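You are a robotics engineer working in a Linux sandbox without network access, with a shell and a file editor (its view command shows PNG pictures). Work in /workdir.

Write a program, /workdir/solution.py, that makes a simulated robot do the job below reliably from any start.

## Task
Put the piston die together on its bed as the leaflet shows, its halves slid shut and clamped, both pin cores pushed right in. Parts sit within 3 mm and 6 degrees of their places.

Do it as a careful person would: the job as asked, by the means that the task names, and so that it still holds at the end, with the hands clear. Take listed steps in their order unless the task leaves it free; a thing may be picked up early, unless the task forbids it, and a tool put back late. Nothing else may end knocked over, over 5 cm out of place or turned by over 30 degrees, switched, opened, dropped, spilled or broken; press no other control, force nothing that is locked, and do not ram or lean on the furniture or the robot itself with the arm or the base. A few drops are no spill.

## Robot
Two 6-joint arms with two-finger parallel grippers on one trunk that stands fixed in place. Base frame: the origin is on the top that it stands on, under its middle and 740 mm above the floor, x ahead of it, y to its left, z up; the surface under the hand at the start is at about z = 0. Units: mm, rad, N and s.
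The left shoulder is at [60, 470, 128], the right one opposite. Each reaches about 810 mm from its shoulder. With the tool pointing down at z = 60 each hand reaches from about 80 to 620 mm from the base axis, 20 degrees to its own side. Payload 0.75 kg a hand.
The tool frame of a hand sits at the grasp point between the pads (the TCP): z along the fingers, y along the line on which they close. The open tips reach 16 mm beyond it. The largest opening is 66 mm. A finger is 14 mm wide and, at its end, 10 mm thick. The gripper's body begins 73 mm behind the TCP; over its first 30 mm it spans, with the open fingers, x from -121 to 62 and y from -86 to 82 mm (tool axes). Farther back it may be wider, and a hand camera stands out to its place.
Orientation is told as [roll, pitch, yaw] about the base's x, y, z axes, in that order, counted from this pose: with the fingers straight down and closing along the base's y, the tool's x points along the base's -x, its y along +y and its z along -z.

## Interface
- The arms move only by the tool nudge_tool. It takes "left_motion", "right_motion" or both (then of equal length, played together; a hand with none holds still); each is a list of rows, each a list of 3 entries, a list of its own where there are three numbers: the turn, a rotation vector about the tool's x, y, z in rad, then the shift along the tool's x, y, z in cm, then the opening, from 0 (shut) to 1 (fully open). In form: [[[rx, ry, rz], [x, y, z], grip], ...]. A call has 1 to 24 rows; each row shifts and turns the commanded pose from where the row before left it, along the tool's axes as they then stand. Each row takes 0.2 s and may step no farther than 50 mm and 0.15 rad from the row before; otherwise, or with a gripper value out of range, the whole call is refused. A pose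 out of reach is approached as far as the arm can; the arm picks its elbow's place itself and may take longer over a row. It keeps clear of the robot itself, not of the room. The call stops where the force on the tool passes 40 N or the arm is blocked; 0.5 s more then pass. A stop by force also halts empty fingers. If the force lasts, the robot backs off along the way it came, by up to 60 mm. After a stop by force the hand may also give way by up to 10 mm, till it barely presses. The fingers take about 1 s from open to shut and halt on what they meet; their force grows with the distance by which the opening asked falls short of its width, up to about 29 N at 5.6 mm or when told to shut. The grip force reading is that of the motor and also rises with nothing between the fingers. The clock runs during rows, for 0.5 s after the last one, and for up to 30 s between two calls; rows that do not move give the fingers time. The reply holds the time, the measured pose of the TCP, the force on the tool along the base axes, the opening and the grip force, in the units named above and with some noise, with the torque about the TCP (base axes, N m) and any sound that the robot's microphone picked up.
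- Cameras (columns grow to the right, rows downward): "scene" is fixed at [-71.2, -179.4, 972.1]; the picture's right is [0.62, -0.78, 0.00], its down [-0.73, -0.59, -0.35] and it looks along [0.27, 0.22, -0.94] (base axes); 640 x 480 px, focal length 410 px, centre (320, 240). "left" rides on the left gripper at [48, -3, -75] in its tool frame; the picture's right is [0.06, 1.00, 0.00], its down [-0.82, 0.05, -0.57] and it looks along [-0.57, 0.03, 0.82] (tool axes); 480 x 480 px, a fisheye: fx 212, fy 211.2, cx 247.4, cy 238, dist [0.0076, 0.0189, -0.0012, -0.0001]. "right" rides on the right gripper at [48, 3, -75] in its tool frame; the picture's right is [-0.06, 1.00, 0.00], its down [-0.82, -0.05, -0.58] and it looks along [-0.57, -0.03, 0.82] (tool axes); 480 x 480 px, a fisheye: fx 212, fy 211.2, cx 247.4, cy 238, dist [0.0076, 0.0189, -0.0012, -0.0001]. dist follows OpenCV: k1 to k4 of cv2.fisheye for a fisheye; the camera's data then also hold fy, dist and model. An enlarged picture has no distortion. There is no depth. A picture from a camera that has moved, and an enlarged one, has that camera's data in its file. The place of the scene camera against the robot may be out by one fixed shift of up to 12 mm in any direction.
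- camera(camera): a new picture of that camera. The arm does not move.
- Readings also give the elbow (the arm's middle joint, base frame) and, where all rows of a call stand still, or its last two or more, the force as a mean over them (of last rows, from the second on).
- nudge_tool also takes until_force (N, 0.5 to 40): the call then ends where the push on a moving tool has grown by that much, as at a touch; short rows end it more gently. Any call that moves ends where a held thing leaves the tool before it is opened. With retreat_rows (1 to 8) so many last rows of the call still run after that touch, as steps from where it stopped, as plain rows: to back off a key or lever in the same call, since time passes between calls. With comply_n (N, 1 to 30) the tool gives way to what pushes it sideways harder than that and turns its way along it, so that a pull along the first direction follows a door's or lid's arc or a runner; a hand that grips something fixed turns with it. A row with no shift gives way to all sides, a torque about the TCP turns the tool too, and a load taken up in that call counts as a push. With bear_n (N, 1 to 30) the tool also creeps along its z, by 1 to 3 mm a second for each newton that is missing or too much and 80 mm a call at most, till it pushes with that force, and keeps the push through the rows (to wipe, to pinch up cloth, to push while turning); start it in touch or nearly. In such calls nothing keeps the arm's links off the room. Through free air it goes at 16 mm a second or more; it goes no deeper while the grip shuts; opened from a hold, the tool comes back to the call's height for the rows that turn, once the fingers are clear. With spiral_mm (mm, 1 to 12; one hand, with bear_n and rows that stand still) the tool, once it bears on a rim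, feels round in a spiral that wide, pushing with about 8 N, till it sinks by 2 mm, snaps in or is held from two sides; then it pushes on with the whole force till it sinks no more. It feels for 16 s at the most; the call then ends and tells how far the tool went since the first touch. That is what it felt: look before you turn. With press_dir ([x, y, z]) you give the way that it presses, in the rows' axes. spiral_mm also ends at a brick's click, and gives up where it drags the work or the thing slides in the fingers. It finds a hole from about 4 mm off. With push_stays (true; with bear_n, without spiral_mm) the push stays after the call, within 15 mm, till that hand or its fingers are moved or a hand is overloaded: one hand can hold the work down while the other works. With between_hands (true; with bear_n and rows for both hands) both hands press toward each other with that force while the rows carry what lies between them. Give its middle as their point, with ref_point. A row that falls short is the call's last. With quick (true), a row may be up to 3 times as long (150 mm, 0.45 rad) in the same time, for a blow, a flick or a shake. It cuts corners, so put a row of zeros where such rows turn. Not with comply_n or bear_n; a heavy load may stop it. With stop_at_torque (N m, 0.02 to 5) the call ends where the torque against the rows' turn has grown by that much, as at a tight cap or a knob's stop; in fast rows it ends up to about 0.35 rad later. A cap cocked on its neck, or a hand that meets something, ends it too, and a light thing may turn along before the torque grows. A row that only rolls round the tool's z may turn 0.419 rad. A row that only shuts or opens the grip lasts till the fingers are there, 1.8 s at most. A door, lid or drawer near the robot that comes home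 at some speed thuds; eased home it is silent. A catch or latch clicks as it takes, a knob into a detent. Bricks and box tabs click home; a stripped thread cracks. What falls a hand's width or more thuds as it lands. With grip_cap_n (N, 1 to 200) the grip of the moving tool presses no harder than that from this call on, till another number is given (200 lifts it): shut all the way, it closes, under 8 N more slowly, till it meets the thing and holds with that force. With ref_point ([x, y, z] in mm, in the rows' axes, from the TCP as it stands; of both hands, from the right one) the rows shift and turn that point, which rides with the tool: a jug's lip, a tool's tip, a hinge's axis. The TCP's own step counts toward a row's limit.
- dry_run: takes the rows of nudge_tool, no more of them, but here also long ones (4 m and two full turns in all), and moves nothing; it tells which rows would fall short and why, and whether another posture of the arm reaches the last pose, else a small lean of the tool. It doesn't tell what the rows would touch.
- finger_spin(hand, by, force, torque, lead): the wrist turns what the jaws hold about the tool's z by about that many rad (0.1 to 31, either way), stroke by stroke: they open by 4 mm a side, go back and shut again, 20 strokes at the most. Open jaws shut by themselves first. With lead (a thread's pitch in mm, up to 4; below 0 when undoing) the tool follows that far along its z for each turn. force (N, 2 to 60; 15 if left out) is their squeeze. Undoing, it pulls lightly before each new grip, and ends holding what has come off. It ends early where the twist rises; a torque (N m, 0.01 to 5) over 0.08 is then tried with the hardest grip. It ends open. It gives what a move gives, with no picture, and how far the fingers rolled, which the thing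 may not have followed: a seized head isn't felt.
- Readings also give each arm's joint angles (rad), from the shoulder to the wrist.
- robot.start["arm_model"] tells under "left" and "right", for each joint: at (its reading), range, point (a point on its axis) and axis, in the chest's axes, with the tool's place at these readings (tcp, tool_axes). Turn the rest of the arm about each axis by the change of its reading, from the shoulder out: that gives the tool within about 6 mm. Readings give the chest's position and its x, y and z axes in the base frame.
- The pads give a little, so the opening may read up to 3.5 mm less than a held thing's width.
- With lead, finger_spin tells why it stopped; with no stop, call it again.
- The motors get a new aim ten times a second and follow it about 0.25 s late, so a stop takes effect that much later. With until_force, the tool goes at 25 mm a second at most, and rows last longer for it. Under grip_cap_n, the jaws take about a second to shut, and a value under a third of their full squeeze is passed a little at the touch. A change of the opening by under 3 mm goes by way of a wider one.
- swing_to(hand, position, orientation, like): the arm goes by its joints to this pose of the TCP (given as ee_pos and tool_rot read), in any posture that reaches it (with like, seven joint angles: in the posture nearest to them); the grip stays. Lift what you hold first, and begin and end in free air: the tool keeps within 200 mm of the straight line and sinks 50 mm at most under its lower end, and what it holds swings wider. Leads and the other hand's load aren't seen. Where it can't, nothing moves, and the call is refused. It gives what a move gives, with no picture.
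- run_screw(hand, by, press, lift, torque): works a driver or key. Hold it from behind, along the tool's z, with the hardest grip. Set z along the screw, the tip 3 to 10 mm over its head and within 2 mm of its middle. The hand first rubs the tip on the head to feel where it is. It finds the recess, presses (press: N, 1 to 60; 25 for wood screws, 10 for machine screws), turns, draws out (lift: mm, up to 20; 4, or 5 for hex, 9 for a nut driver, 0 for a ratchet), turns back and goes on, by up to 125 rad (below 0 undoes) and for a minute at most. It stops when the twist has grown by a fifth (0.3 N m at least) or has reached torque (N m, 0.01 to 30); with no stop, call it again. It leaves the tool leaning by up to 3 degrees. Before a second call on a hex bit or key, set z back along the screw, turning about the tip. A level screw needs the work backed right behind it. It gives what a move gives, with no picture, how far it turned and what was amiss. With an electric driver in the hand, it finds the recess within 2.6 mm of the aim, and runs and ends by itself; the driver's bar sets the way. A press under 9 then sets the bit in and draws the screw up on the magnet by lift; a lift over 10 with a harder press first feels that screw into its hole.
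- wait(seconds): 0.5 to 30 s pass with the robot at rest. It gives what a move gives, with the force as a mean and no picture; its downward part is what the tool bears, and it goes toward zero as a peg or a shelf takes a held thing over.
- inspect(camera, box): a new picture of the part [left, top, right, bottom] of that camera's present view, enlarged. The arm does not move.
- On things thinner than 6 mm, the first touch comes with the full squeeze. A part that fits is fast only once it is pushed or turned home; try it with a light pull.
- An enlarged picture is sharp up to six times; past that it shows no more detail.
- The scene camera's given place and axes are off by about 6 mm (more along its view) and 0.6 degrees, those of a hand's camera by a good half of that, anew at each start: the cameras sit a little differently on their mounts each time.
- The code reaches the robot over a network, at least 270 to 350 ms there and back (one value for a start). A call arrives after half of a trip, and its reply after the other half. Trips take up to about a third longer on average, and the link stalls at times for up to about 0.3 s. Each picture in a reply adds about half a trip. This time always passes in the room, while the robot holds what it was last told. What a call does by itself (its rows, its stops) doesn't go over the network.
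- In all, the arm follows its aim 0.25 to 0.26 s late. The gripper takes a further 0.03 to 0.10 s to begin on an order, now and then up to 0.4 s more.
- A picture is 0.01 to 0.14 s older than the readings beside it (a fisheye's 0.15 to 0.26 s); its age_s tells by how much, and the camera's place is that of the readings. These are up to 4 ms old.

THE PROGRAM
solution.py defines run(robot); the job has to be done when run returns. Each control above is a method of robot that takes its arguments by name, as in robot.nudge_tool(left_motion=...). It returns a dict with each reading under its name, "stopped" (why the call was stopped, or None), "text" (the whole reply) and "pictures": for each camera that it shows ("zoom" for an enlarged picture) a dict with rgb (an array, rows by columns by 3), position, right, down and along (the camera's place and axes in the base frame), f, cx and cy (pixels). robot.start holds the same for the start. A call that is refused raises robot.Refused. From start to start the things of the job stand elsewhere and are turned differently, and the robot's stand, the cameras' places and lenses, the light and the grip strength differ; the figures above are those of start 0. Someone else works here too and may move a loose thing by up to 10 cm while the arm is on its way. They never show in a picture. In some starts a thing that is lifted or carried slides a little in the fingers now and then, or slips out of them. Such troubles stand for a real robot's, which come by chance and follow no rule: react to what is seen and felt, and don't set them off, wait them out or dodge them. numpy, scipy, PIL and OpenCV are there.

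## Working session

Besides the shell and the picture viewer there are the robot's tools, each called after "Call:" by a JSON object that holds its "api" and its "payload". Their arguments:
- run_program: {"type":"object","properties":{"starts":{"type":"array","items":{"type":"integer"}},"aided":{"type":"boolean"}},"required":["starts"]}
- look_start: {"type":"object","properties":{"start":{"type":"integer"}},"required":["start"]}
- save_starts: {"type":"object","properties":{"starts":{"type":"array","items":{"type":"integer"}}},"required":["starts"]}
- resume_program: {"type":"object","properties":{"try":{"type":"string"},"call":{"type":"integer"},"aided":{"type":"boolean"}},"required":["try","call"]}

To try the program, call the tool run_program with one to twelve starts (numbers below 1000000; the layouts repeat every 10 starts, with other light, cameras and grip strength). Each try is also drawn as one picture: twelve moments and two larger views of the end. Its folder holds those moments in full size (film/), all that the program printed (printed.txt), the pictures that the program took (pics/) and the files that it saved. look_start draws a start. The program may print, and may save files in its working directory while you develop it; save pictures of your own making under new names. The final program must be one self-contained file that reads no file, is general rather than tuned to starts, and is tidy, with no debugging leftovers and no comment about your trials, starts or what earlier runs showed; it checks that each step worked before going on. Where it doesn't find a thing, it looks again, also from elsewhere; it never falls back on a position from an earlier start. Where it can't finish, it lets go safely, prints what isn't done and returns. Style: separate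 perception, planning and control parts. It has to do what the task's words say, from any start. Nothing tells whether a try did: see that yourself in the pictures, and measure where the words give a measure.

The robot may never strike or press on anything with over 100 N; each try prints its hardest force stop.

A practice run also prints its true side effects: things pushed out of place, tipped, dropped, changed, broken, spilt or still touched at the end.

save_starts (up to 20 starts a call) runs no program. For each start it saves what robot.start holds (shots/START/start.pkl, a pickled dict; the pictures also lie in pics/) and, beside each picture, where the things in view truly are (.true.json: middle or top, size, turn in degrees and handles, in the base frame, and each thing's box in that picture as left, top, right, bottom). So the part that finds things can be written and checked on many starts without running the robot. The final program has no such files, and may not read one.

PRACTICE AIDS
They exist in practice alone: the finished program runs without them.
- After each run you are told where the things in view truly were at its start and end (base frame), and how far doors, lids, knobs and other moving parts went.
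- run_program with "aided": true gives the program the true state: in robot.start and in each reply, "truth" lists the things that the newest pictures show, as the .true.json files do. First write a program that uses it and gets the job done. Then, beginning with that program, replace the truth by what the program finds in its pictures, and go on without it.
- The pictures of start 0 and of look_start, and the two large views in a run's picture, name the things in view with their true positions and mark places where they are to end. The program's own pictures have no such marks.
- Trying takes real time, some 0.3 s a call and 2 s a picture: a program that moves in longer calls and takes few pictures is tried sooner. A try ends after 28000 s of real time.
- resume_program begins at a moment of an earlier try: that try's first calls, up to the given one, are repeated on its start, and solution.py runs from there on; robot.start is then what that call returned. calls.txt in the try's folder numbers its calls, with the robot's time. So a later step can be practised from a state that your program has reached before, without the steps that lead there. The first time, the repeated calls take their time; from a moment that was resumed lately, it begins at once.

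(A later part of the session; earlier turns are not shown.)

```bash
cd /workdir && ls && cat build.sh && wc -l src/*.py && cat dev/opts.py && cat src/50_control.py
```

```text
build.sh
dev
pics
runs
shots
solution.py
src
start0
tmp
#!/bin/bash
# build.sh [dev files...] : concatenates src into solution.py, then any dev tail
cd /workdir; : > solution.py
for f in src/*.py; do cat $f >> solution.py; printf '\n\n' >> solution.py; done
for f in "$@"; do cat $f >> solution.py; done
python - <<'P'
s=open('/workdir/solution.py').read().rstrip()+'\n'; open('/workdir/solution.py','w').write(s); compile(s,'solution.py','exec')
P
  239 src/10_geometry.py
  179 src/20_models.py
  122 src/25_kin.py
  288 src/30_vision.py
  228 src/35_find.py
  190 src/40_eye.py
  203 src/45_plan.py
  169 src/50_control.py
  247 src/60_skills.py
  167 src/70_job.py
 2032 total
STOP=99
OVERLAYS=False
# =============================================================================================
# Control: moving a soft arm with sticky joints to where it should be
# =============================================================================================

class Friction:
    """How far each joint trails its command: the middle and the half-width of its dead band.
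    The shoulder sags and sticks the more the farther the arm is stretched out."""

    STRETCHED = np.array([[0, -0.024, 0, 0, 0, 0], [0, 0.011, 0, 0, 0, 0]])
    LOADED = np.array([0.1, 1.0, 1.0, 0.3, 0.5, 0.2])

    def __init__(self):
        self.middle = np.array([0.0, -15.0, -7.0, 0.0, 0.0, 0.0]) / 1000
        self.width = np.array([2.3, 11.5, 8.5, 2.5, 4.0, 4.0]) / 1000
        self.covariance = np.array([np.diag([0.008 * loaded, 0.25 * width]) ** 2
                                    for loaded, width in zip(self.LOADED, self.width)])

    def lead(self, way, reach):
        middle, width = self.STRETCHED * (reach / 400 - 1)
        return self.middle + middle + way * (self.width + width)

    def learn(self, miss, way, driven, travel):
        self.covariance[:, 0, 0] += self.LOADED ** 2 * (0.001 ** 2 + (0.004 * travel) ** 2)
        self.covariance[:, 1, 1] += (0.02 * self.width) ** 2
        slopes = np.c_[np.ones(6), way]
        spread = np.einsum("jab,jb->ja", self.covariance, slopes)
        gain = spread / ((spread * slopes).sum(1) + 0.002 ** 2)[:, None] * driven[:, None]
        self.middle = self.middle + gain[:, 0] * miss
        self.width = np.clip(self.width + gain[:, 1] * miss, 0.0005, 0.04)
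        self.covariance -= gain[:, :, None] * spread[:, None, :]

    def doubt(self):
        """Allows for a change of the load."""
        self.covariance[:, 0, 0] += (0.01 * self.LOADED) ** 2


def row(step, opening):
    return [turn_vector(step.R).tolist(), (step.t / 10).tolist(), float(np.clip(opening / FULL_GAP, 0, 1))]


class Arm:
    """One arm and its gripper. All poses are true poses of the tool, as far as they are known."""

    SETTLING_ROWS = 3

    def __init__(self, robot, hand):
        self.robot, self.hand = robot, hand
        self.calibration = Calibration(robot.start, hand)
        self.linkage = self.calibration.linkage
        self.friction = Friction()
        self._note(robot.start)
        self.aim = self.commanded = self.angles
        self.way, self.queued = np.zeros(6), []
        self.take_over(robot.start)
        self.opening = FULL_GAP
        self.held = self.hold = self.gripped = None

    @property
    def pose(self):
        return self.calibration.tool(self.angles)

    def _note(self, reply):
        angles = np.array(reply[self.hand + "_joint angles"], float)[self.linkage.moving]
        self.angles = self.linkage.inverse(read_tool(reply, self.hand), angles)
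        self.gap = reply[self.hand + "_finger_gap"]
        self.stopped, self.force = reply["stopped"], np.array(reply[self.hand + "_contact_force"])

    def take_over(self, reply):
        """Makes the pose that was read the commanded one, from which all rows count."""
        self._note(self.robot.swing_to(
            hand=self.hand, position=list(reply[self.hand + "_ee_pos"]),
            orientation=list(reply[self.hand + "_tool_rot"]), like=list(reply[self.hand + "_joint angles"])))

    def _rows(self, steps):
        rows, last = [], self.linkage.forward(self.commanded)[0]
        for aim, opening in steps:
            pose = self.linkage.forward(aim)[0]
            change = pose.minus(last)
            count = int(max(np.linalg.norm(change[:3]) / 49, np.linalg.norm(change[3:]) / 0.147)) + 1
            for left in range(count, 0, -1):
                following = last.toward(pose, 1 / left)
                step, last = last.inverse @ following, following
                rows.append(row(step, opening))
        return rows

    def _send(self, aims, **options):
        """Plays what is queued and then the joint aims; tells whether the arm got through."""
        steps, self.queued = self.queued + [(aim, self.opening) for aim in aims], []
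        rows = self._rows(steps)
        for first in range(0, len(rows), 24):
            reply = self.robot.nudge_tool(**{self.hand + "_motion": rows[first:first + 24]}, **options)
            self._note(reply)
            if self.stopped or "out of reach" in reply["text"] or "would meet" in reply["text"]:
                self.aim = self.commanded = self.angles
                self.friction.doubt()
                return False
        self.aim = self.commanded = steps[-1][0]
        return True

    def _lead(self, angles):
        wrist = self.linkage.forward(angles)[0]([0, 0, -200])
        return self.friction.lead(self.way, np.linalg.norm((wrist - self.linkage.points[0])[:2]))

    def _spare_reversals(self, step, angles, tip, way):
        """A joint step that puts the tip as well beside its way, but rather leans the tool a little
        or misses the depth than turn the shoulder or the elbow back through its dead band."""
        tool, jacobian = self.linkage.forward(angles)
        along = np.outer(way, way)
        weights = np.block([[(np.eye(3) - along) / 0.2 + along / 1.0, np.zeros((3, 3))],
                            [np.zeros((3, 3)), np.eye(3) / math.radians(0.4)]])
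        effect, options = weights @ lever(tool.R @ tip) @ jacobian, []
        for moving in ([0, 1, 2, 3, 4, 5], [0, 2, 3, 4, 5], [0, 1, 3, 4, 5], [0, 3, 4, 5]):
            option = np.zeros(6)
            option[moving] = np.linalg.lstsq(effect[:, moving], effect @ step, rcond=None)[0]
            turned_back = (option * self.way < 0)[1:3].sum()
            options.append((((effect @ (option - step)) ** 2).sum() + 8 * turned_back, option))
        return min(options, key=lambda one: one[0])[1]

    def follow(self, poses, opening=None, touching=False, fine=None):
        """Leads each joint through its dead band so that the tool passes through the poses.
        For a fine move, `fine` gives the tool's point that matters and the way it is going."""
        self.opening = self.opening if opening is None else opening
        before = self.angles
        self.calibration.travel(np.linalg.norm(poses[-1].minus(self.pose) * [1, 1, 1, 100, 100, 100]))
        aims, aim, reached, driven = [], self.aim, self.angles, np.zeros(6, bool)
        for pose in poses:
            step = self.calibration.angles_for(pose, reached) - reached
            if fine:
                step = self._spare_reversals(step, reached, *fine)
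            moves = np.abs(step) > 0.0007
            self.way = np.where(moves, np.sign(step), self.way)
            reached, driven = reached + moves * step, driven | moves
            aim = np.where(moves, reached + self._lead(reached), aim)
            aims.append(aim)
        through = self._send(aims + [aim] * self.SETTLING_ROWS)
        if through and not touching:
            self.friction.learn(reached - self.angles, self.way, driven,
                                np.linalg.norm(self.angles - before))
        return through

    def can_follow(self, poses):
        """Asks the robot whether the arm gets through the poses without meeting itself."""
        rows, last, angles = [], self.linkage.forward(self.commanded)[0], self.angles
        for number, pose in enumerate(poses):
            angles = self.calibration.angles_for(pose, angles)
            if (len(poses) - 1 - number) % math.ceil(len(poses) / 24) == 0:
                following = self.linkage.forward(angles)[0]
                step, last = last.inverse @ following, following
                rows.append(row(step, self.opening))
        try:
            return "fall short" not in self.robot.dry_run(**{self.hand + "_motion": rows})["text"]
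        except self.robot.Refused:
            return False

    def relax(self):
        """Begins the next move by taking the strain out of the joints, where they stand."""
        self.way = np.zeros(6)
        self.aim = self.angles + self._lead(self.angles)
        self.queued.append((self.aim, self.opening))
        self.friction.doubt()

    def open(self, opening):
        """Begins the next move by opening the fingers."""
        self.opening = opening
        self.queued += [(self.aim, opening)] * 2

    def shut(self, force):
        self.opening = 0.0
        self._send([self.aim] * 2, grip_cap_n=force)
```

```bash
cd /workdir && cat src/60_skills.py
```

```text
# =============================================================================================
# Control: picking parts up and fitting them
# =============================================================================================

class Trouble(Exception):
    """A step went wrong in a way that calls for a new start of it."""


class Seat:
    """Where a part belongs. It goes in along `way`, and meets its mouth `entry` mm before the end.
    The fingers let go `short` mm before the end; a half is then slid from `slide` mm away."""

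    def __init__(self, label, name, frame, pose, entry, way=(0, 0, -1), short=0.0, slide=(0, 0, 0)):
        self.label, self.name, self.frame, self.local = label, name, frame, pose
        self.entry, self.short = entry, short
        self.local_way, self.local_slide = np.array(way, float), np.array(slide, float)
        self.mouths = [entry] + [15.0] * (entry > 30)
        mesh = KINDS[name].mesh
        self.tip = np.r_[mesh.centre[:2] * (KINDS[name].repeats == 1), mesh.low[2]]

    def spun(self, degrees):
        """The same seat, for the part turned about its z."""
        seat = copy.copy(self)
        seat.local = self.local @ placed(yaw=degrees)
        return seat

    @property
    def pose(self):
        return self.frame() @ self.local

    @property
    def way(self):
        return self.frame().R @ self.local_way

    @property
    def slide(self):
        return self.frame().R @ self.local_slide

    @property
    def way_out(self):
        return unit(self.slide) if self.slide.any() else -self.way

    def before(self, distance):
        """The part's pose so far before the end of its way in."""
        return self.pose.shifted(self.slide - distance * self.way)

    def miss(self, pose):
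        """How far a part at this pose is from home, and by how many degrees it is turned."""
        kind, relative = KINDS[self.name], self.pose.inverse @ pose
        spun = wrap(relative.yaw, 360 / kind.repeats) if kind.repeats else 0.0
        return np.linalg.norm(relative.t), math.hypot(relative.tilt, spun)


class Hand:
    """An arm with its camera, and what they can do together."""

    def __init__(self, robot, bench, side):
        self.bench, self.arm = bench, Arm(robot, side)
        self.eye, self.calibration = Eye(robot, bench, self.arm), self.arm.calibration
        self.sign, self.parked = 1 if side == "left" else -1, False
        self.grasp, self.origin, self.leaving = None, None, []

    def obstacles(self, *but):
        return Obstacles(self.bench, self.calibration.base, *but)

    def route(self, start, end, load=None):
        hanging = FINGERTIPS[2] if load is None else max(FINGERTIPS[2], -(load @ start.R[2]).min())
        return route(self.calibration, self.obstacles(), start, end, hanging, FULL_GAP)

    def follow(self, poses, **options):
        """Moves through the poses; tells whether nothing stopped the arm."""
        arm, self.parked = self.arm, False
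        through = arm.follow(poses, **options)
        if arm.held and ("left the tool" in (arm.stopped or "") or arm.gap < self.grasp.width / 2):
            thing, arm.held = arm.held, None
            thing.lose(arm.pose(arm.hold(thing.kind.mesh.centre)))
            thing.fallen = True
            raise Trouble(f"the {thing.name} slipped out of the fingers")
        return through

    def go(self, pose, step, **options):
        return self.follow(line(self.arm.pose, pose, step), **options)

    def travel(self, pose, opening=None):
        arm, leaving, self.leaving = self.arm, self.leaving, []
        load = arm.hold(arm.held.kind.mesh.points) if arm.held else None
        start = leaving[-1] if leaving else arm.pose
        if not self.follow(leaving + self.route(start, pose, load) + [pose], opening=opening):
            raise Trouble("the arm was stopped on its way")

    def over(self, x, y, z, yaw):
        """A pose of the tool pointing down, given for the left hand and mirrored for the right."""
        return self.calibration.base @ Pose([x, self.sign * y, z], about_z(self.sign * yaw) @ POINTING_DOWN)

    def park(self):
        if not self.parked:
            self.travel(self.over(260, 400, 220, 0), FULL_GAP)
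        self.parked = True

    def note(self, *words):
        pass

    # Picking up

    def approach(self, thing, grasp):
        """Brings the open fingers round a thing, looking at it again on the way."""
        def above(rise):
            return (thing.pose @ grasp.pose).shifted(UP * rise)

        def expect_it():
            if thing.doubted or not thing.sighted:
                thing.doubted = True
                raise Trouble(f"the {thing.name} isn't where it was")

        tips = above(0)(FINGERTIPS)[2]
        top = thing.pose(thing.kind.mesh.points)[:, 2].max() - tips
        self.travel(above(max(top + 32, 62 - tips)), grasp.opening)
        thing.sighted = False
        self.eye.look()
        expect_it()
        through = self.go(above(top + 5), 8, fine=(PAD, UP))
        self.eye.look(above(0)(PAD))
        expect_it()
        for step in (4, 2, 2):
            through = through and self.go(above(0), step, fine=(PAD, UP))
            miss = np.linalg.norm(above(0)(PAD) - self.arm.pose(PAD))
            self.note("at grasp", above(0).inverse(self.arm.pose(PAD)) - PAD)
            if miss < 1.6:
                break
        if not through or miss > 3:
            thing.doubted = True
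            raise Trouble(f"something keeps the fingers from the {thing.name}")

    def pick(self, thing, grasp):
        arm, self.grasp = self.arm, grasp
        self.approach(thing, grasp)
        arm.shut(GENTLY.get(thing.name, 200))
        if not grasp.width - 4.5 < arm.gap < grasp.width + 2.5:
            thing.doubted = True
            self.let_go()
            raise Trouble(f"the fingers missed the {thing.name}")
        lying, thing.pose = thing.pose, None
        self.origin = Seat("its old place", thing.name, Pose, lying, 15 if lying.t[2] > 2 else 3)
        arm.held, arm.gripped = thing, arm.pose.inverse @ lying
        arm.gripped = arm.hold = arm.gripped.shifted([0, -arm.gripped(grasp.pose(PAD))[1], 0])
        self.eye.see_gripped(self.look_at_hand())
        arm.relax()
        self.leaving = [arm.pose.shifted(thing.way_out * out) for out in (2, 5, 10, 16, 24, 34)]

    def let_go(self):
        arm, self.leaving = self.arm, []
        arm.relax()
        arm.open(self.grasp.release)
        thing, arm.held = arm.held, None
        self.follow([arm.pose.shifted(UP * rise) for rise in (3, 8, 15, 23, 32)])
        return thing

    # Putting in

    def look_at_hand(self):
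        arm = self.arm
        foot = arm.hold([0, 0, arm.held.kind.mesh.low[2]])
        return self.eye.look(arm.pose((foot + FINGERTIPS) / 2)) or self.eye.last

    def watch(self):
        """The held part's pose on the bench, from a new picture."""
        self.eye.see_held(self.look_at_hand())
        return self.arm.pose @ self.arm.hold

    def offset(self, seat):
        """How far the held part's tip still has to go, and how far it lies beside its way."""
        miss = seat.before(0)(seat.tip) - self.arm.pose(self.arm.hold(seat.tip))
        return miss @ seat.way, seat.way * (miss @ seat.way) - miss

    def advance(self, seat, distance, aside=(0, 0, 0), step=3.0, touching=False):
        hold = self.arm.hold
        return self.go(seat.before(distance).shifted(aside) @ hold.inverse, step, touching=touching,
                       fine=(hold(seat.tip), seat.way))

    def line_up(self, seat, aside):
        """Brings the held part to just before the seat's mouth."""
        for gap in (6.5, 4.5, 3.0, 2.0, 1.5, 1.0):
            if not self.advance(seat, seat.entry + gap, aside, 5):
                raise Trouble(f"the {seat.name} met something on its way")
            turned_by = seat.miss(self.watch())[1]
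            left, beside = self.offset(seat)
            self.note("line", left - seat.entry, beside - aside, turned_by)
            if left < seat.entry + 9 and np.linalg.norm(beside - aside) < 0.75 and turned_by < 1.8:
                break

    def feed(self, seat, aside):
        """Feeds the part in, by strides short enough to press only lightly on what stops it.
        Tells whether it has got to the end."""
        left, stalls, end = self.offset(seat)[0], 0, seat.short - 4
        while stalls < 2:
            mouth = max((mouth for mouth in seat.mouths if mouth < left + 2), default=None)
            aim = max(end if mouth is None else min(mouth, left) - 4, left - 10) - stalls
            through = self.advance(seat, aim, aside, touching=True)
            before, (left, beside) = left, self.offset(seat)
            self.note("feed", left, beside, self.arm.force)
            if aim <= end + 1 and left < seat.short + 1.2:
                break
            stalls = 2 if not through else stalls + 1 if before - left < 1.2 else 0
        if left > seat.short + 1.2:
            self.watch()
            self.note("fed", *self.offset(seat))
        return self.offset(seat)[0] < seat.short + 2.5

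    def slide_home(self, seat):
        self.arm.relax()
        for beyond in (3, 6, 10):
            self.go(seat.pose.shifted(-beyond * seat.way_out) @ self.arm.hold.inverse, 4, touching=True)
            gap = (self.watch().t - seat.pose.t) @ seat.way_out
            self.note("slid", gap, self.arm.force)
            if gap < 0.9:
                return
        raise Trouble(f"the {seat.name} doesn't slide shut")

    def insert(self, seat):
        """Carries the held part to a seat, puts it in and lets go of it."""
        hover = seat.before(seat.entry + 18).shifted(UP * 14 * (1 + seat.way[2]))
        self.travel(hover @ self.arm.hold.inverse)
        self.eye.look()
        self.watch()
        across = unit(np.cross(seat.way, seat.frame().R[:, 0]))
        for angle in (None, None, None, 90, 270, 0, 180):
            aside = np.zeros(3) if angle is None else 1.2 * turn(seat.way * math.radians(angle)) @ across
            self.line_up(seat, aside)
            if self.feed(seat, aside):
                if seat.slide.any():
                    self.slide_home(seat)
                return self.let_go()
            self.advance(seat, seat.entry + 12, step=4, touching=True)
            self.watch()
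        raise Trouble(f"the {seat.name} doesn't go in")

    def put_back(self):
        """Gets rid of what the hand holds, where it was taken from."""
        thing = self.arm.held
        try:
            self.insert(self.origin)
            thing.put(self.origin.pose, SEATED, STANDING)
        except Trouble:
            if self.arm.held:
                thing.lose(self.arm.pose.t)
                thing.fallen = True
                self.let_go()
```

```bash
cd /workdir && cat src/70_job.py && cat dev/trace.py && cat dev/log.py
```

```text
# =============================================================================================
# The job
# =============================================================================================

# Where a hand goes to look over its side of the table: x, y, z, turn, and the fingers' opening.
OUTLOOKS = [(215, 150, 215, -20, 66), (320, 270, 200, -20, 35), (110, 190, 190, -80, 15)]
# Points of the table's left side to look down on when something is missing.
NOOKS = [(60, 80), (40, 280), (200, 330), (350, 300), (340, 90), (200, 180)]
RACKS = {"left": ["core rack", "pin rack"], "right": ["dowel rack", "pin rack"]}
LOOSE = ["left half", "right half", "crown die", "clamp", "clamp", "pouring cup", "foam filter",
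         "feeder sleeve", "ring insert"]
ATTEMPTS = 6


class Job:
    def __init__(self, robot):
        self.bench = Bench()
        self.hands = [Hand(robot, self.bench, side) for side in ("right", "left")]
        self.make_seats()

    def make_seats(self):
        bed, die = self.bed_frame, self.die_frame
        self.seats = [
            Seat("right side core", "side core", bed, placed(0, 0, DISC_TOP, 180), 15),
            Seat("left side core", "side core", bed, placed(0, 0, DISC_TOP), 15),
            Seat("wedge core", "wedge core", bed, placed(0, 0, DISC_TOP), 46),
            Seat("left half", "left half", bed, placed(0, 0, BED_TOP), 8, slide=(0, 32, 0)),
            Seat("right half", "right half", bed, placed(0, 0, BED_TOP), 8, slide=(0, -32, 0)),
            Seat("far clamp", "clamp", die, placed(51, 0, 28), 18),
            Seat("near clamp", "clamp", die, placed(-77, 0, 28), 18),
            Seat("left pin core", "pin core", die, Pose([0, 44, 20.3], LYING), 26, (0, -1, 0)),
            Seat("right pin core", "pin core", die, Pose([0, -44, 20.3], LYING.T), 26, (0, 1, 0)),
            Seat("ring insert", "ring insert", die, placed(0, 0, 38), 10, short=6),
            Seat("left dowel", "dowel", die, placed(29, 26, 35), 13),
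            Seat("right dowel", "dowel", die, placed(29, -26, 35), 13),
            Seat("foam filter", "foam filter", die, placed(-50, 0, 38), 10),
            Seat("crown die", "crown die", die, placed(0, 0, 48), 18),
            Seat("pouring cup", "pouring cup", die, placed(-50, 0, 48), 7),
            Seat("feeder sleeve", "feeder sleeve", self.crown_frame, placed(0, 0, 10), 14),
        ]

    def named(self, name):
        return [thing for thing in self.bench.things if thing.name == name]

    def bed_frame(self):
        return self.bench.bed.pose

    def die_frame(self):
        left, right = self.named("left half")[0].pose, self.named("right half")[0].pose
        middle = left.toward(right, 0.5)
        return placed(*middle.t[:2], BED_TOP, middle.yaw)

    def crown_frame(self):
        return self.named("crown die")[0].pose

    def use(self, hand):
        for other in self.hands:
            if other is not hand:
                other.park()
        return hand

    def nearest_hands(self, y):
        return sorted(self.hands, key=lambda hand: -hand.sign * y)

    def survey(self):
        bench, views = self.bench, []
        for hand in self.hands:
            self.use(hand)
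            racks, own = [bench.add(name) for name in RACKS[hand.arm.hand]], []
            for *place, opening in OUTLOOKS:
                hand.travel(hand.over(*place), opening)
                view = hand.eye.look()
                hand.eye.measure_fingers(hand.eye.last.picture)
                own += [view] if view else []
                for rack in racks:
                    if rack.pose is None:
                        bench.find(rack, own)
            views += own
        bench.leaflet = find_leaflet(views, bench.scenery())
        for name in LOOSE:
            bench.find(bench.add(name), views)

    def views_on(self, point, count):
        """Goes to places that overlook a point, and yields the view from each."""
        hand = self.use(self.nearest_hands(point[1] - self.bench.bed.pose.t[1] / 2)[0])
        reachable = (pose for pose in vantages(hand.calibration, hand.obstacles(), point, hand.sign)
                     if hand.arm.can_follow(hand.route(hand.arm.pose, pose)))
        for pose in itertools.islice(reachable, count):
            hand.travel(pose, FULL_GAP)
            yield hand.eye.look() or hand.eye.last

    def seek(self, thing):
        """Looks for a thing round its last place, and then all over the table."""
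        if thing.pose is not None:
            thing.lose(thing.centre)
        points = [np.array([x, side * y, 0.0]) for side in (1, -1) for x, y in NOOKS]
        views = []
        if thing.lost_at is not None:
            points.sort(key=lambda point: np.linalg.norm(point - thing.lost_at))
            views = self.views_on(thing.lost_at, 2)
        for view in itertools.chain(views, *(self.views_on(point, 1) for point in points)):
            if self.bench.find(thing, [view]):
                return
        raise Trouble(f"the {thing.name} isn't to be seen")

    def choose(self, seat):
        """The part for a seat, the hand to move it and the grasp."""
        things = [thing for thing in self.named(seat.name) if not thing.fitted]
        thing = min(things, key=lambda thing: np.linalg.norm(thing.centre - seat.before(100).t))
        thing.pose = levelled(thing)
        places = [seat.before(seat.short), seat.pose.shifted(-seat.short * seat.way), seat.before(seat.entry + 12)]
        for hand in self.nearest_hands(thing.centre[1] - seat.pose.t[1] / 2):
            grasps = plan_grasps(hand.calibration, hand.obstacles(thing), thing, places)
            if grasps:
                self.use(hand)
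            for grasp in grasps[:8]:
                start, end = thing.pose @ grasp.pose, places[0] @ placed(yaw=grasp.spin) @ grasp.pose
                if hand.arm.can_follow(hand.route(hand.arm.pose, start) + hand.route(start, end)):
                    return thing, hand, grasp
        raise Trouble(f"no grasp reaches the {seat.name}")

    def fit(self, seat):
        """Puts a part in its seat, and checks that it sits there once the fingers have let go."""
        while self.bench.missing():
            self.seek(self.bench.missing()[0])
        thing, hand, grasp = self.choose(seat)
        seat = seat.spun(grasp.spin)
        hand.note("grasp", hand.arm.hand, grasp.cost, (thing.pose @ grasp.pose).R[:, 0], (seat.pose @ grasp.pose).R[:, 0])
        hand.pick(thing, grasp)
        hand.insert(seat)
        pose = hand.eye.measure(thing, [seat.pose.shifted(seat.way_out * out) for out in (0, 4, 8, 13)])
        if pose is None:
            thing.lose(seat.pose.t)
            thing.fallen = True
            raise Trouble(f"the {thing.name} isn't in its place")
        thing.put(pose, SEATED, SEATED)
        thing.way_out = -seat.way
        distance, turned_by = seat.miss(pose)
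        hand.note("done", (seat.pose.inverse @ pose).t, turned_by)
        if distance > 2.5 or turned_by > 5:
            raise Trouble(f"the {thing.name} isn't right home")
        thing.fitted = True

    def complete(self, seat):
        for _ in range(ATTEMPTS):
            try:
                self.fit(seat)
                return True
            except Trouble as trouble:
                print(f"{seat.label}: {trouble}")
                self.empty_hands()
        return False

    def empty_hands(self):
        for hand in self.hands:
            if hand.arm.held:
                hand.put_back()


def run(robot):
    job = Job(robot)
    job.survey()
    for seat in job.seats:
        if not job.complete(seat):
            break
    for hand in job.hands:
        hand.park()


# ---- development tail: trace, checkpoints, overlays
import os as _os, time as _time, traceback as _tb
np.set_printoptions(precision=2,suppress=True,linewidth=170)
RESUME=None; STOP=99; OVERLAYS=True
if _os.path.exists('/workdir/dev/opts.py'): exec(open('/workdir/dev/opts.py').read())
_G=globals(); _L=None
def _calls(): return _L.base+len(_L.items)-1
def _note(self,*w): print(f'  [{_calls()}]',*[f'{x:.2f}' if isinstance(x,float) else np.array(x) if isinstance(x,tuple) else x for x in w],flush=True)
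Hand.note=_note
class _P(_pickle.Pickler):
    def persistent_id(s,o):
        if isinstance(o,type) and _G.get(o.__name__) is o and o.__module__==Job.__module__: return 'g:'+o.__name__
        if isinstance(o,Kind): return 'k:'+o.name
        if isinstance(o,Log): return 'r:'
        if isinstance(o,View): return 'n:'
class _U(_pickle.Unpickler):
    def persistent_load(s,i): return {'g':lambda n:_G[n],'k':lambda n:KINDS[n],'r':lambda n:_L,'n':lambda n:None}[i[0]](i[2:])
def _overlay(ps,im):
    hit=((ps.trust>0.1)&(np.abs(ps.misses())<1.5)).any(1) if len(ps) else []
    for u,h in zip(ps.pixels(),hit):
        x,y=np.rint(u).astype(int); im[max(y,0):y+1+(not h),max(x,0):x+1]=(0,255,0) if h else (255,0,255)
_S={}
def _m(p): return (p.t,p.R)
def _dump(eye,view):
    a=eye.arm; tool=view.camera.pose@eye.calibration.camera_in_tool.inverse
    _S[_calls()]=dict(i=len(_L.items)-1,hand=a.hand,cam=_m(view.camera.pose),tool=_m(tool),gap=a.gap,things=[(eye.bench.things.index(t),t.name,_m(t.pose),t.fitted) for t in eye.bench.known()],held=a.held and (a.held.name,_m(tool@a.hold)))
    if not OVERLAYS: return
    im=(255*(view.picture.rgb/255.)**.7).astype(np.uint8); a=eye.arm; cam=Placement(view.camera.pose); tool=cam.pose@eye.calibration.camera_in_tool.inverse
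    b=[Body(t.kind.mesh,Placement(t.pose)) for t in eye.bench.known()]+gripper_bodies(Placement(tool),Pose(),a.gap,True)
    if a.held: b.append(Body(a.held.kind.mesh,Placement(tool@a.hold)))
    if eye.bench.known(): _overlay(fit([(view.picture,cam,b)],(3,),5)[0],im)
    cv2.putText(im,str(_calls()),(4,16),0,.5,(255,255,0),1); cv2.imwrite(f'ov_{_calls():04d}.png',im[...,::-1])
_look=Eye.look; _see=Eye.see_held
def _look2(self,focus=None):
    v=_look(self,focus)
    if v is None: print(f'  [{_calls()}] look failed')
    _dump(self,self.last)
    return v
def _see2(self,view,*a):
    old=self.arm.hold; anchor=self.arm.gripped; ok=_see(self,view,*a); d=(self.arm.hold@Pose(old.inverse(PAD))).minus(Pose(PAD,old.R))
    if not ok or np.linalg.norm(d[:3])>.5 or np.linalg.norm(d[3:])>.02: print(f'  [{_calls()}] held',ok,'slip' if anchor is not self.arm.gripped else '',d[:3],np.degrees(d[3:]),self.arm.gap)
    _dump(self,view); return ok
Eye.look=_look2; Eye.see_held=_see2
_judge=judge
def judge(*a,**k):
    r=_judge(*a,**k)
    if len(a)>4: print('    judge',np.array(r))
    return r
def run(robot):
    global _L
    _L=robot=Log(robot); robot.base=0; first=0; w0=_time.time()
    try:
        if RESUME:
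            job,robot.base,first=_U(open(RESUME,'rb')).load(); job.make_seats()
        else:
            job=Job(robot); job.survey(); print('survey:',[t.name for t in job.bench.things if t.pose is None],job.bench.bed.pose.t,job.bench.bed.pose.yaw)
        for n,seat in list(enumerate(job.seats))[first:STOP]:
            with open(f'ck{n}.pkl','wb') as f: _P(f).dump((job,_calls(),n))
            print(f'== {n} {seat.label} at call {_calls()} t={_L.now():.0f} wall={_time.time()-w0:.0f} cpu={_time.process_time():.0f} inrobot={_L.wall}'); robot.tag=seat.label
            if not job.complete(seat): break
        else:
            for hand in job.hands: hand.park()
    except Exception: _tb.print_exc()
    finally: robot.save(); _pickle.dump(_S,open('states.pkl','wb'))


import pickle as _pickle
class Log:
    def __init__(s,robot): s.robot=robot; s.items=[('start',{},robot.start)]; s.start=robot.start; s.Refused=robot.Refused; s.tag=''; s.wall={}
    def __getattr__(s,name):
        def f(**k):
            import time; t=time.time(); r=getattr(s.robot,name)(**k); s.wall[name]=round(s.wall.get(name,0)+time.time()-t,1); r['tag']=s.tag; s.items.append((name,k,r)); return r
        return f
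    def now(s): return [r['t'] for _,_,r in s.items if 't' in r][-1]
    def save(s): _pickle.dump(s.items,open('log.pkl','wb'))
np.set_printoptions(precision=2,suppress=True,linewidth=170)
```

```bash
cd /workdir && ./build.sh dev/log.py dev/trace.py && cat src/10_geometry.py src/20_models.py
```

```text
import copy
import itertools
import math

import cv2
import numpy as np
from scipy.spatial.transform import Rotation


# =============================================================================================
# Geometry
# =============================================================================================

def turn(vector):
    return Rotation.from_rotvec(vector).as_matrix()


def turn_vector(matrix):
    return Rotation.from_matrix(matrix).as_rotvec()


def about_x(degrees):
    return turn([math.radians(degrees), 0.0, 0.0])


def about_y(degrees):
    return turn([0.0, math.radians(degrees), 0.0])


def about_z(degrees):
    return turn([0.0, 0.0, math.radians(degrees)])


def lever(arm):
    """How a step (shift, turn) of a body moves its point that lies so far from its origin."""
    return np.block([[np.eye(3), np.cross(arm, np.eye(3))], [np.zeros((3, 3)), np.eye(3)]])


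def unit(vector):
    return vector / (np.linalg.norm(vector, axis=-1, keepdims=True) + 1e-12)


def square(matrix):
    """The turn nearest to a matrix of rounded axes."""
    left, _, right = np.linalg.svd(matrix)
    return left @ right


def wrap(degrees, period=360.0):
    return (degrees + period / 2) % period - period / 2


class Pose:
    """A rigid placement: turn R, then shift t (mm)."""

    def __init__(self, t=(0, 0, 0), R=None):
        self.t = np.array(t, float)
        self.R = np.eye(3) if R is None else np.array(R, float)

    def __matmul__(self, other):
        return Pose(self.R @ other.t + self.t, self.R @ other.R)

    def __call__(self, points):
        return np.asarray(points, float) @ self.R.T + self.t

    @property
    def inverse(self):
        return Pose(-self.R.T @ self.t, self.R.T)

    @property
    def yaw(self):
        return math.degrees(math.atan2(self.R[1, 0] - self.R[0, 1], self.R[0, 0] + self.R[1, 1]))

    @property
    def tilt(self):
        return math.degrees(math.acos(np.clip(self.R[2, 2], -1, 1)))

    def shifted(self, by):
        return Pose(self.t + by, self.R)

    def stepped(self, step):
        """Shifted by step[:3] and turned about its own origin by step[3:], in the parent's axes."""
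        return Pose(self.t + step[:3], turn(step[3:]) @ self.R)

    def minus(self, other):
        """The step that leads from the other pose to this one."""
        return np.r_[self.t - other.t, turn_vector(self.R @ other.R.T)]

    def toward(self, other, share):
        return self.stepped(other.minus(self) * share)


UP = np.array([0.0, 0.0, 1.0])
MIRROR = Pose(R=np.diag([1.0, -1.0, 1.0]))


def placed(x=0.0, y=0.0, z=0.0, yaw=0.0):
    return Pose([x, y, z], about_z(yaw))


class Mesh:
    """A solid's flat faces. A face is (loops, material); its first loop runs anticlockwise seen
    from outside, and further loops are holes and run the other way."""

    def __init__(self, faces):
        index, points, fans, starts, normals, offsets, sides = {}, [], [], [], [], [], {}
        self.materials = np.array([material for _, material in faces])
        for number, (loops, _) in enumerate(faces):
            outer = np.asarray(loops[0], float)
            normal = unit(np.cross(outer - outer[0], np.roll(outer, -1, 0) - outer[0]).sum(0))
            normals.append(normal)
            offsets.append(normal @ outer.mean(0))
            starts.append(len(fans))
            for loop in loops:
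                ids = []
                for point in loop:
                    ids.append(index.setdefault(tuple(np.round(point, 4) + 0.0), len(points)))
                    if ids[-1] == len(points):
                        points.append(point)
                fans += [(ids[0], a, b) for a, b in zip(ids[1:], ids[2:])]
                for a, b in zip(ids, ids[1:] + ids[:1]):
                    sides.setdefault((min(a, b), max(a, b)), []).append(number)
        self.points = np.array(points, float)
        self.fans = np.array(fans)
        self.fan_face = np.repeat(np.arange(len(faces)), np.diff(starts + [len(fans)]))
        self.normals, self.offsets = np.array(normals), np.array(offsets)
        pairs = [(key, owners[i:i + 2]) for key, owners in sides.items()
                 for i in range(0, len(owners) - 1, 2)]
        self.edges = np.array([key for key, _ in pairs])
        self.edge_faces = np.array([owners for _, owners in pairs])
        bend = (self.normals[self.edge_faces[:, 0]] * self.normals[self.edge_faces[:, 1]]).sum(1)
        self.sharp = bend < math.cos(math.radians(32))
        self.low, self.high = self.points.min(0), self.points.max(0)
        self.centre = (self.low + self.high) / 2
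        self.radius = np.linalg.norm(self.points - self.centre, axis=1).max()

    def cast(self, eye, rays):
        """Distance to the first face along each unit ray from the eye, and that face's number."""
        depth, face = np.full(len(rays), np.inf), np.zeros(len(rays), int)
        away = self.centre - eye
        along = rays @ away
        near = np.flatnonzero(away @ away - along * np.abs(along) < self.radius ** 2
                              if away @ away > self.radius ** 2 else np.ones(len(rays), bool))
        height = self.normals @ eye - self.offsets
        keep = height[self.fan_face] > 1e-6
        if not len(near) or not keep.any():
            return depth, face
        a, b, c = (self.points[self.fans[keep, k]] - eye for k in range(3))
        walls = np.stack([np.cross(a, b), np.cross(b, c), np.cross(c, a)])
        sign = np.sign((walls[0] * c).sum(1))
        walls = (walls * sign[:, None]).astype(np.float32)
        faces, first = np.unique(self.fan_face[keep], return_index=True)
        for chunk in np.array_split(near, len(near) // 2000 + 1):
            d = rays[chunk].astype(np.float32).T
            inside = (walls[0] @ d >= 0) & (walls[1] @ d >= 0) & (walls[2] @ d >= 0)
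            hit = np.add.reduceat(inside * sign[:, None].astype(np.int8), first, axis=0) != 0
            which, ray = np.nonzero(hit)
            slope = (self.normals[faces[which]] * rays[chunk[ray]]).sum(1)
            distance = height[faces[which]] / np.maximum(-slope, 1e-9)
            order = np.argsort(-distance)
            depth[chunk[ray[order]]] = distance[order]
            face[chunk[ray[order]]] = faces[which[order]]
        return depth, face

    def surface(self, spacing):
        """Points all over the outside, about so far apart, and the material at each."""
        points, materials = [], []
        for axis in range(3):
            across = [k for k in range(3) if k != axis]
            steps = [np.arange(self.low[k] - 2.7, self.high[k] + 3, spacing) for k in across]
            targets = np.tile(self.centre, (len(steps[0]) * len(steps[1]), 1))
            targets[:, across] = np.stack(np.meshgrid(*steps), -1).reshape(-1, 2)
            for side in (-1, 1):
                eye = self.centre + side * 40 * self.radius * np.eye(3)[axis]
                rays = unit(targets - eye)
                depth, face = self.cast(eye, rays)
                met = np.isfinite(depth)
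                points.append(eye + rays[met] * depth[met, None])
                materials.append(self.materials[face[met]])
        return np.concatenate(points), np.concatenate(materials)


def rectangle(x0, x1, y0, y1):
    return np.array([[x0, y0], [x1, y0], [x1, y1], [x0, y1]], float)


def oblong(half_x, half_y, x=0.0, y=0.0):
    return rectangle(x - half_x, x + half_x, y - half_y, y + half_y)


def arc(radius, start, end, count, x=0.0, y=0.0):
    angles = np.radians(np.linspace(start, end, count))
    return np.c_[x + radius * np.cos(angles), y + radius * np.sin(angles)]


def circle(radius, x=0.0, y=0.0, count=24):
    return arc(radius, 0, 360, count + 1, x, y)[:-1]


def at_height(outline, z):
    return np.c_[outline, np.full(len(outline), float(z))]


def walls_between(rings, material):
    count = len(rings[0])
    return [([[low[i], low[(i + 1) % count], high[(i + 1) % count], high[i]]], material)
            for low, high in zip(rings, rings[1:]) for i in range(count)]


def solid(levels, material, holes=()):
    """Faces of a body whose anticlockwise outline passes through the levels (outline, z) from
    the bottom up. Each hole lists its levels from the top down."""
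    rings = [at_height(*level) for level in levels]
    faces = walls_between(rings, material)
    top, bottom = [rings[-1]], [rings[0][::-1]]
    for hole in holes:
        inner = [at_height(*level) for level in hole]
        faces += walls_between(inner, material)
        top.append(inner[0][::-1])
        if hole[-1][1] > levels[0][1]:
            faces.append(([inner[-1]], material))
        else:
            bottom.append(inner[-1])
    return faces + [(top, material), (bottom, material)]


def prism(outline, z0, z1, material, holes=()):
    return solid([(outline, z0), (outline, z1)], material, holes)


def turned(profile, material, bore=(), count=24, x=0.0, y=0.0):
    """A body of revolution: (radius, z) of the outside going up and of the bore going down."""
    outside, inside = ([(circle(r, x, y, count), z) for r, z in p] for p in (profile, bore))
    return solid(outside, material, [inside] if inside else [])


def moved(faces, pose):
    order = 1 if np.linalg.det(pose.R) > 0 else -1
    return [([pose(loop)[::order] for loop in loops], material) for loops, material in faces]
# =============================================================================================
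# Models: the shapes of the die's parts, of their racks and of the gripper (mm)
# =============================================================================================

TABLE, DARK, STEEL, BRASS, IRON, CREAM, RUST, RED, BLUE, PINK, CLAY, WHITE, BLACK = range(13)

BED_TOP, DISC_TOP, HALF_HEIGHT = 21.7, 26.7, 47.8
LYING = about_x(-90)


def bolts(xs, ys, low, high):
    return [face for x in xs for y in ys
            for face in turned([(5.0, low), (5.0, high)], STEEL, count=12, x=x, y=y)]


def sockets(apart, top, bottom):
    sizes = (13.05, 5.15), (9.9, 4.35, 0, apart), (9.9, 4.35, 0, -apart)
    return [[(oblong(*size), top), (oblong(*size), bottom)] for size in sizes]


def bed_faces():
    """The origin lies on the table under the die's axis; the halves slide along y."""
    return (prism(rectangle(-115, 90, -98.05, 98.05), 0, 10, DARK)
            + prism(rectangle(-90, 64.05, -98.05, 98.05), 10, BED_TOP, DARK)
            + prism(rectangle(-77.45, -69.65, -96.1, 96.1), BED_TOP, 29.85, BRASS)
            + prism(rectangle(44, 51.55, -96.1, 96.1), BED_TOP, 29.85, BRASS)
            + prism(circle(23.5, count=28), BED_TOP, DISC_TOP, STEEL,
                    sockets(12.75, DISC_TOP, BED_TOP + 0.5))
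            + bolts((-104.1, 79.3), (-87.3, 87.3), 10, 11))


def rack_faces(plate, bolt, block=None, holes=()):
    faces = prism(oblong(*plate), 0, 2.2, DARK) + bolts((-bolt[0], bolt[0]), (-bolt[1], bolt[1]), 2.2, 3.9)
    return faces + (prism(oblong(*block[:2]), 2.2, block[2], DARK, holes) if block else [])


def band(radius, y0, y1, count=4):
    """The outline of a disc's slice between two chords."""
    a0, a1 = np.degrees(np.arcsin([y0 / radius, y1 / radius]))
    return np.r_[arc(radius, a0, a1, count), arc(radius, 180 - a1, 180 - a0, count)]


def tenon(half_x, half_y, y=0.0):
    shaft = oblong(half_x, half_y, 0, y)
    return solid([(oblong(half_x - 1.6, half_y - 1.6, 0, y), -15), (shaft, -12.3), (shaft, 0)], STEEL)


def side_core_faces():
    """The origin lies on the die's axis, level with the shoulder above the tenon."""
    body, top = band(19, 6.25, 17.3, 5), band(16.6, 6.25, 15.5, 5)
    return solid([(body, 0), (body, 27.6), (top, 31.3)], CREAM) + tenon(9.4, 3.9, 12.75)


def wedge_faces():
    body, top = band(19.1, -5.9, 5.9, 3), band(16.75, -5.9, 5.9, 3)
    return solid([(body, 0), (body, 27.8), (top, 31.2)], RUST) + tenon(12.6, 4.7)


def half_faces():
    """The left half. The origin lies at its foot on the die's axis, with y out of the joint."""
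    def outline(bore, sprue):
        return np.r_[[[40, 0], [40, 36.05], [-12, 36.05], [-30.15, 16.9], [-66.2, 16.9], [-66.2, 0]],
                     arc(sprue, 180, 0, 9, -50), arc(bore, 180, 0, 13)]

    dowel_hole = [(circle(5.35, 29, 26, 14), z) for z in (HALF_HEIGHT, 39.0)]
    faces = prism(outline(24.1, 4.9), 0, 38.2, IRON) + solid(
        [(outline(26.65, 12.4), 38.2), (outline(26.65, 12.4), HALF_HEIGHT - 0.8),
         (outline(26.7, 13.7), HALF_HEIGHT)], IRON, [dowel_hole])
    for x0, x1 in ((-88.2, -66.2), (40, 62.2)):
        tab, top = rectangle(x0, x1, 0, 8), rectangle(x0, x1, 0, 6)
        faces += solid([(tab, 26.2), (tab, 44), (top, 45.95)], IRON)
    boss = turned([(11.4, 36.1), (11.4, 44)], IRON, [(8, 44), (8, 37)], 20)
    return faces + moved(boss, Pose([0, 0, 20.3], LYING))


def clamp_faces():
    faces = prism(oblong(7.95, 14.9), 18.8, 32.9, RED)
    foot, leg = rectangle(-7.95, 7.95, 10.6, 14.9), rectangle(-7.95, 7.95, 8.4, 14.9)
    for yaw in (0, 180):
        faces += moved(solid([(foot, 0), (leg, 3.8), (leg, 18.8)], RED), placed(yaw=yaw))
    return faces


def pin_faces():
    """The origin lies where the shank leaves the head, with z toward the head."""
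    return (turned([(4.6, -25.8), (5.7, -24.7), (5.7, 0)], STEEL, count=20)
            + turned([(10.8, 0.3), (10.8, 17), (10, 17.8)], BRASS))


def crown_faces():
    outline = np.r_[arc(31.05, 92, 268, 15), arc(10.3, -92, 0, 6, 29, -26), arc(10.3, 0, 92, 6, 29, 26)]
    holes = [[(circle(6.0, 29, y, 14), z) for z in (9.6, 0)] for y in (-26, 26)]
    return prism(outline, 0, 9.6, BLUE, holes) + turned(
        [(18.85, 9.6), (18.85, 23.3)], BLUE,
        [(14, 23.3), (13.5, 22.4), (13.5, 9.8), (8.4, 9.8), (8.4, 9.65)], 28)


def finger_faces():
    """In the tool's axes, with y counted from half of the opening."""
    root = np.array([[-24.8, 6.63], [20.3, 6.63], [19.9, 31.8], [-19.9, 31.8]])
    return solid([(root, -45), (rectangle(-1.0, 9.0, -0.3, 0.6), 16)], BLACK)


def leaflet_faces():
    """The origin lies at the middle of the card's foot; it leans away along x."""
    return moved(prism(rectangle(0, 2, -210, 210), 0, 304, CREAM), Pose(R=about_y(28)))


FINGER = Mesh(finger_faces())
KNUCKLE = Mesh(prism(rectangle(-28, 27, 7, 50), -85, -42, BLACK))
PALM = Mesh(prism(rectangle(-121, 8, -86, 86), -103, -71, BLACK))
FINGERTIPS = np.array([3.5, 0.0, 17.7])
PAD = FINGERTIPS - [0.0, 0.0, 2.5]
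FULL_GAP = 66.0

SHAPES = {
    "leaflet": leaflet_faces(),
    "bed": bed_faces(),
    "core rack": rack_faces((32.1, 75.25), (24.1, 67.3), (17.85, 75.25, 19.5), sockets(52.1, 19.5, 11)),
    "pin rack": rack_faces((26.3, 32.4), (19.1, 25.1)),
    "dowel rack": rack_faces((52.4, 18.4), (44.2, 10.15), (37.1, 13.2, 13.4)),
    "side core": side_core_faces(),
    "wedge core": wedge_faces(),
    "left half": half_faces(),
    "right half": moved(half_faces(), MIRROR),
    "clamp": clamp_faces(),
    "pin core": pin_faces(),
    "dowel": turned([(3.8, 0), (4.95, 1.2), (4.95, 28.3), (3.9, 29.6)], STEEL, count=20),
    "ring insert": turned([(26.05, 0), (26.05, 9.2)], BLACK, [(21.05, 9.2), (21.05, 0)], 32),
    "foam filter": turned([(11.8, 0), (11.8, 16.2)], PINK),
    "crown die": crown_faces(),
    "pouring cup": turned([(16.1, 0), (16.1, 18), (20.7, 32), (21.2, 39.8)], CLAY,
                          [(17.95, 39.8), (12, 2)], 28),
    "feeder sleeve": turned([(13.05, 0), (13.05, 35.4)], WHITE, [(8, 35.4), (8, 0)], 28),
}

# What each rack holds, and where.
SEATS = {
    "core rack": [("side core", placed(0, 39.35, 19.7)), ("side core", placed(0, -39.35, 19.7, 180)),
                  ("wedge core", placed(0, 0, 19.7))],
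    "pin rack": [("pin core", Pose([0, 4, 14.8], LYING))],
    "dowel rack": [("dowel", placed(-24, 0, 3.8)), ("dowel", placed(24, 0, 3.8))],
}

# Each material's lightness, redness and yellowness against the table's, and how much they vary.
COLOURS = {
    TABLE: ((-0.08, 0.0, 0.0), (0.3, 0.05, 0.07)),
    DARK: ((-0.6, -0.10, -0.32), (0.5, 0.05, 0.07)),
    STEEL: ((0.05, -0.11, -0.28), (0.5, 0.06, 0.08)),
    BRASS: ((-0.1, 0.05, 0.32), (0.6, 0.12, 0.18)),
    IRON: ((-0.6, -0.05, -0.20), (0.6, 0.05, 0.08)),
    CREAM: ((0.15, -0.07, -0.18), (0.45, 0.08, 0.06)),
    RUST: ((-0.4, 0.34, 0.03), (0.5, 0.09, 0.09)),
    RED: ((-0.45, 0.67, -0.15), (0.6, 0.22, 0.14)),
    BLUE: ((-0.6, -0.18, -0.45), (0.7, 0.06, 0.07)),
    PINK: ((0.0, 0.19, -0.22), (0.5, 0.07, 0.08)),
    CLAY: ((-0.65, 0.22, 0.15), (0.7, 0.10, 0.11)),
    WHITE: ((0.15, -0.09, -0.22), (0.4, 0.06, 0.07)),
    BLACK: ((-0.8, -0.06, -0.22), (0.35, 0.05, 0.10)),
}

# How many times a thing repeats itself in a turn about its z (0: it is round).
REPEATS = {"wedge core": 2, "clamp": 2, "dowel rack": 2, "core rack": 2, "pin core": 0, "dowel": 0,
           "ring insert": 0, "foam filter": 0, "pouring cup": 0, "feeder sleeve": 0}


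class Kind:
    """A sort of thing: its mesh, and points all over it as it looks when it is sought."""

    def __init__(self, name):
        self.name, self.mesh, self.repeats = name, Mesh(SHAPES[name]), REPEATS.get(name, 1)
        self.spacing = max(1.6, self.mesh.radius / 38)
        self.points, self.materials = self.mesh.surface(self.spacing)
        held = [face for part, seat in SEATS.get(name, []) for face in moved(SHAPES[part], seat)]
        self.whole = Mesh(SHAPES[name] + held) if held else self.mesh
        self.looks = self.whole.surface(self.spacing) if held else (self.points, self.materials)


KINDS = {name: Kind(name) for name in SHAPES}
```

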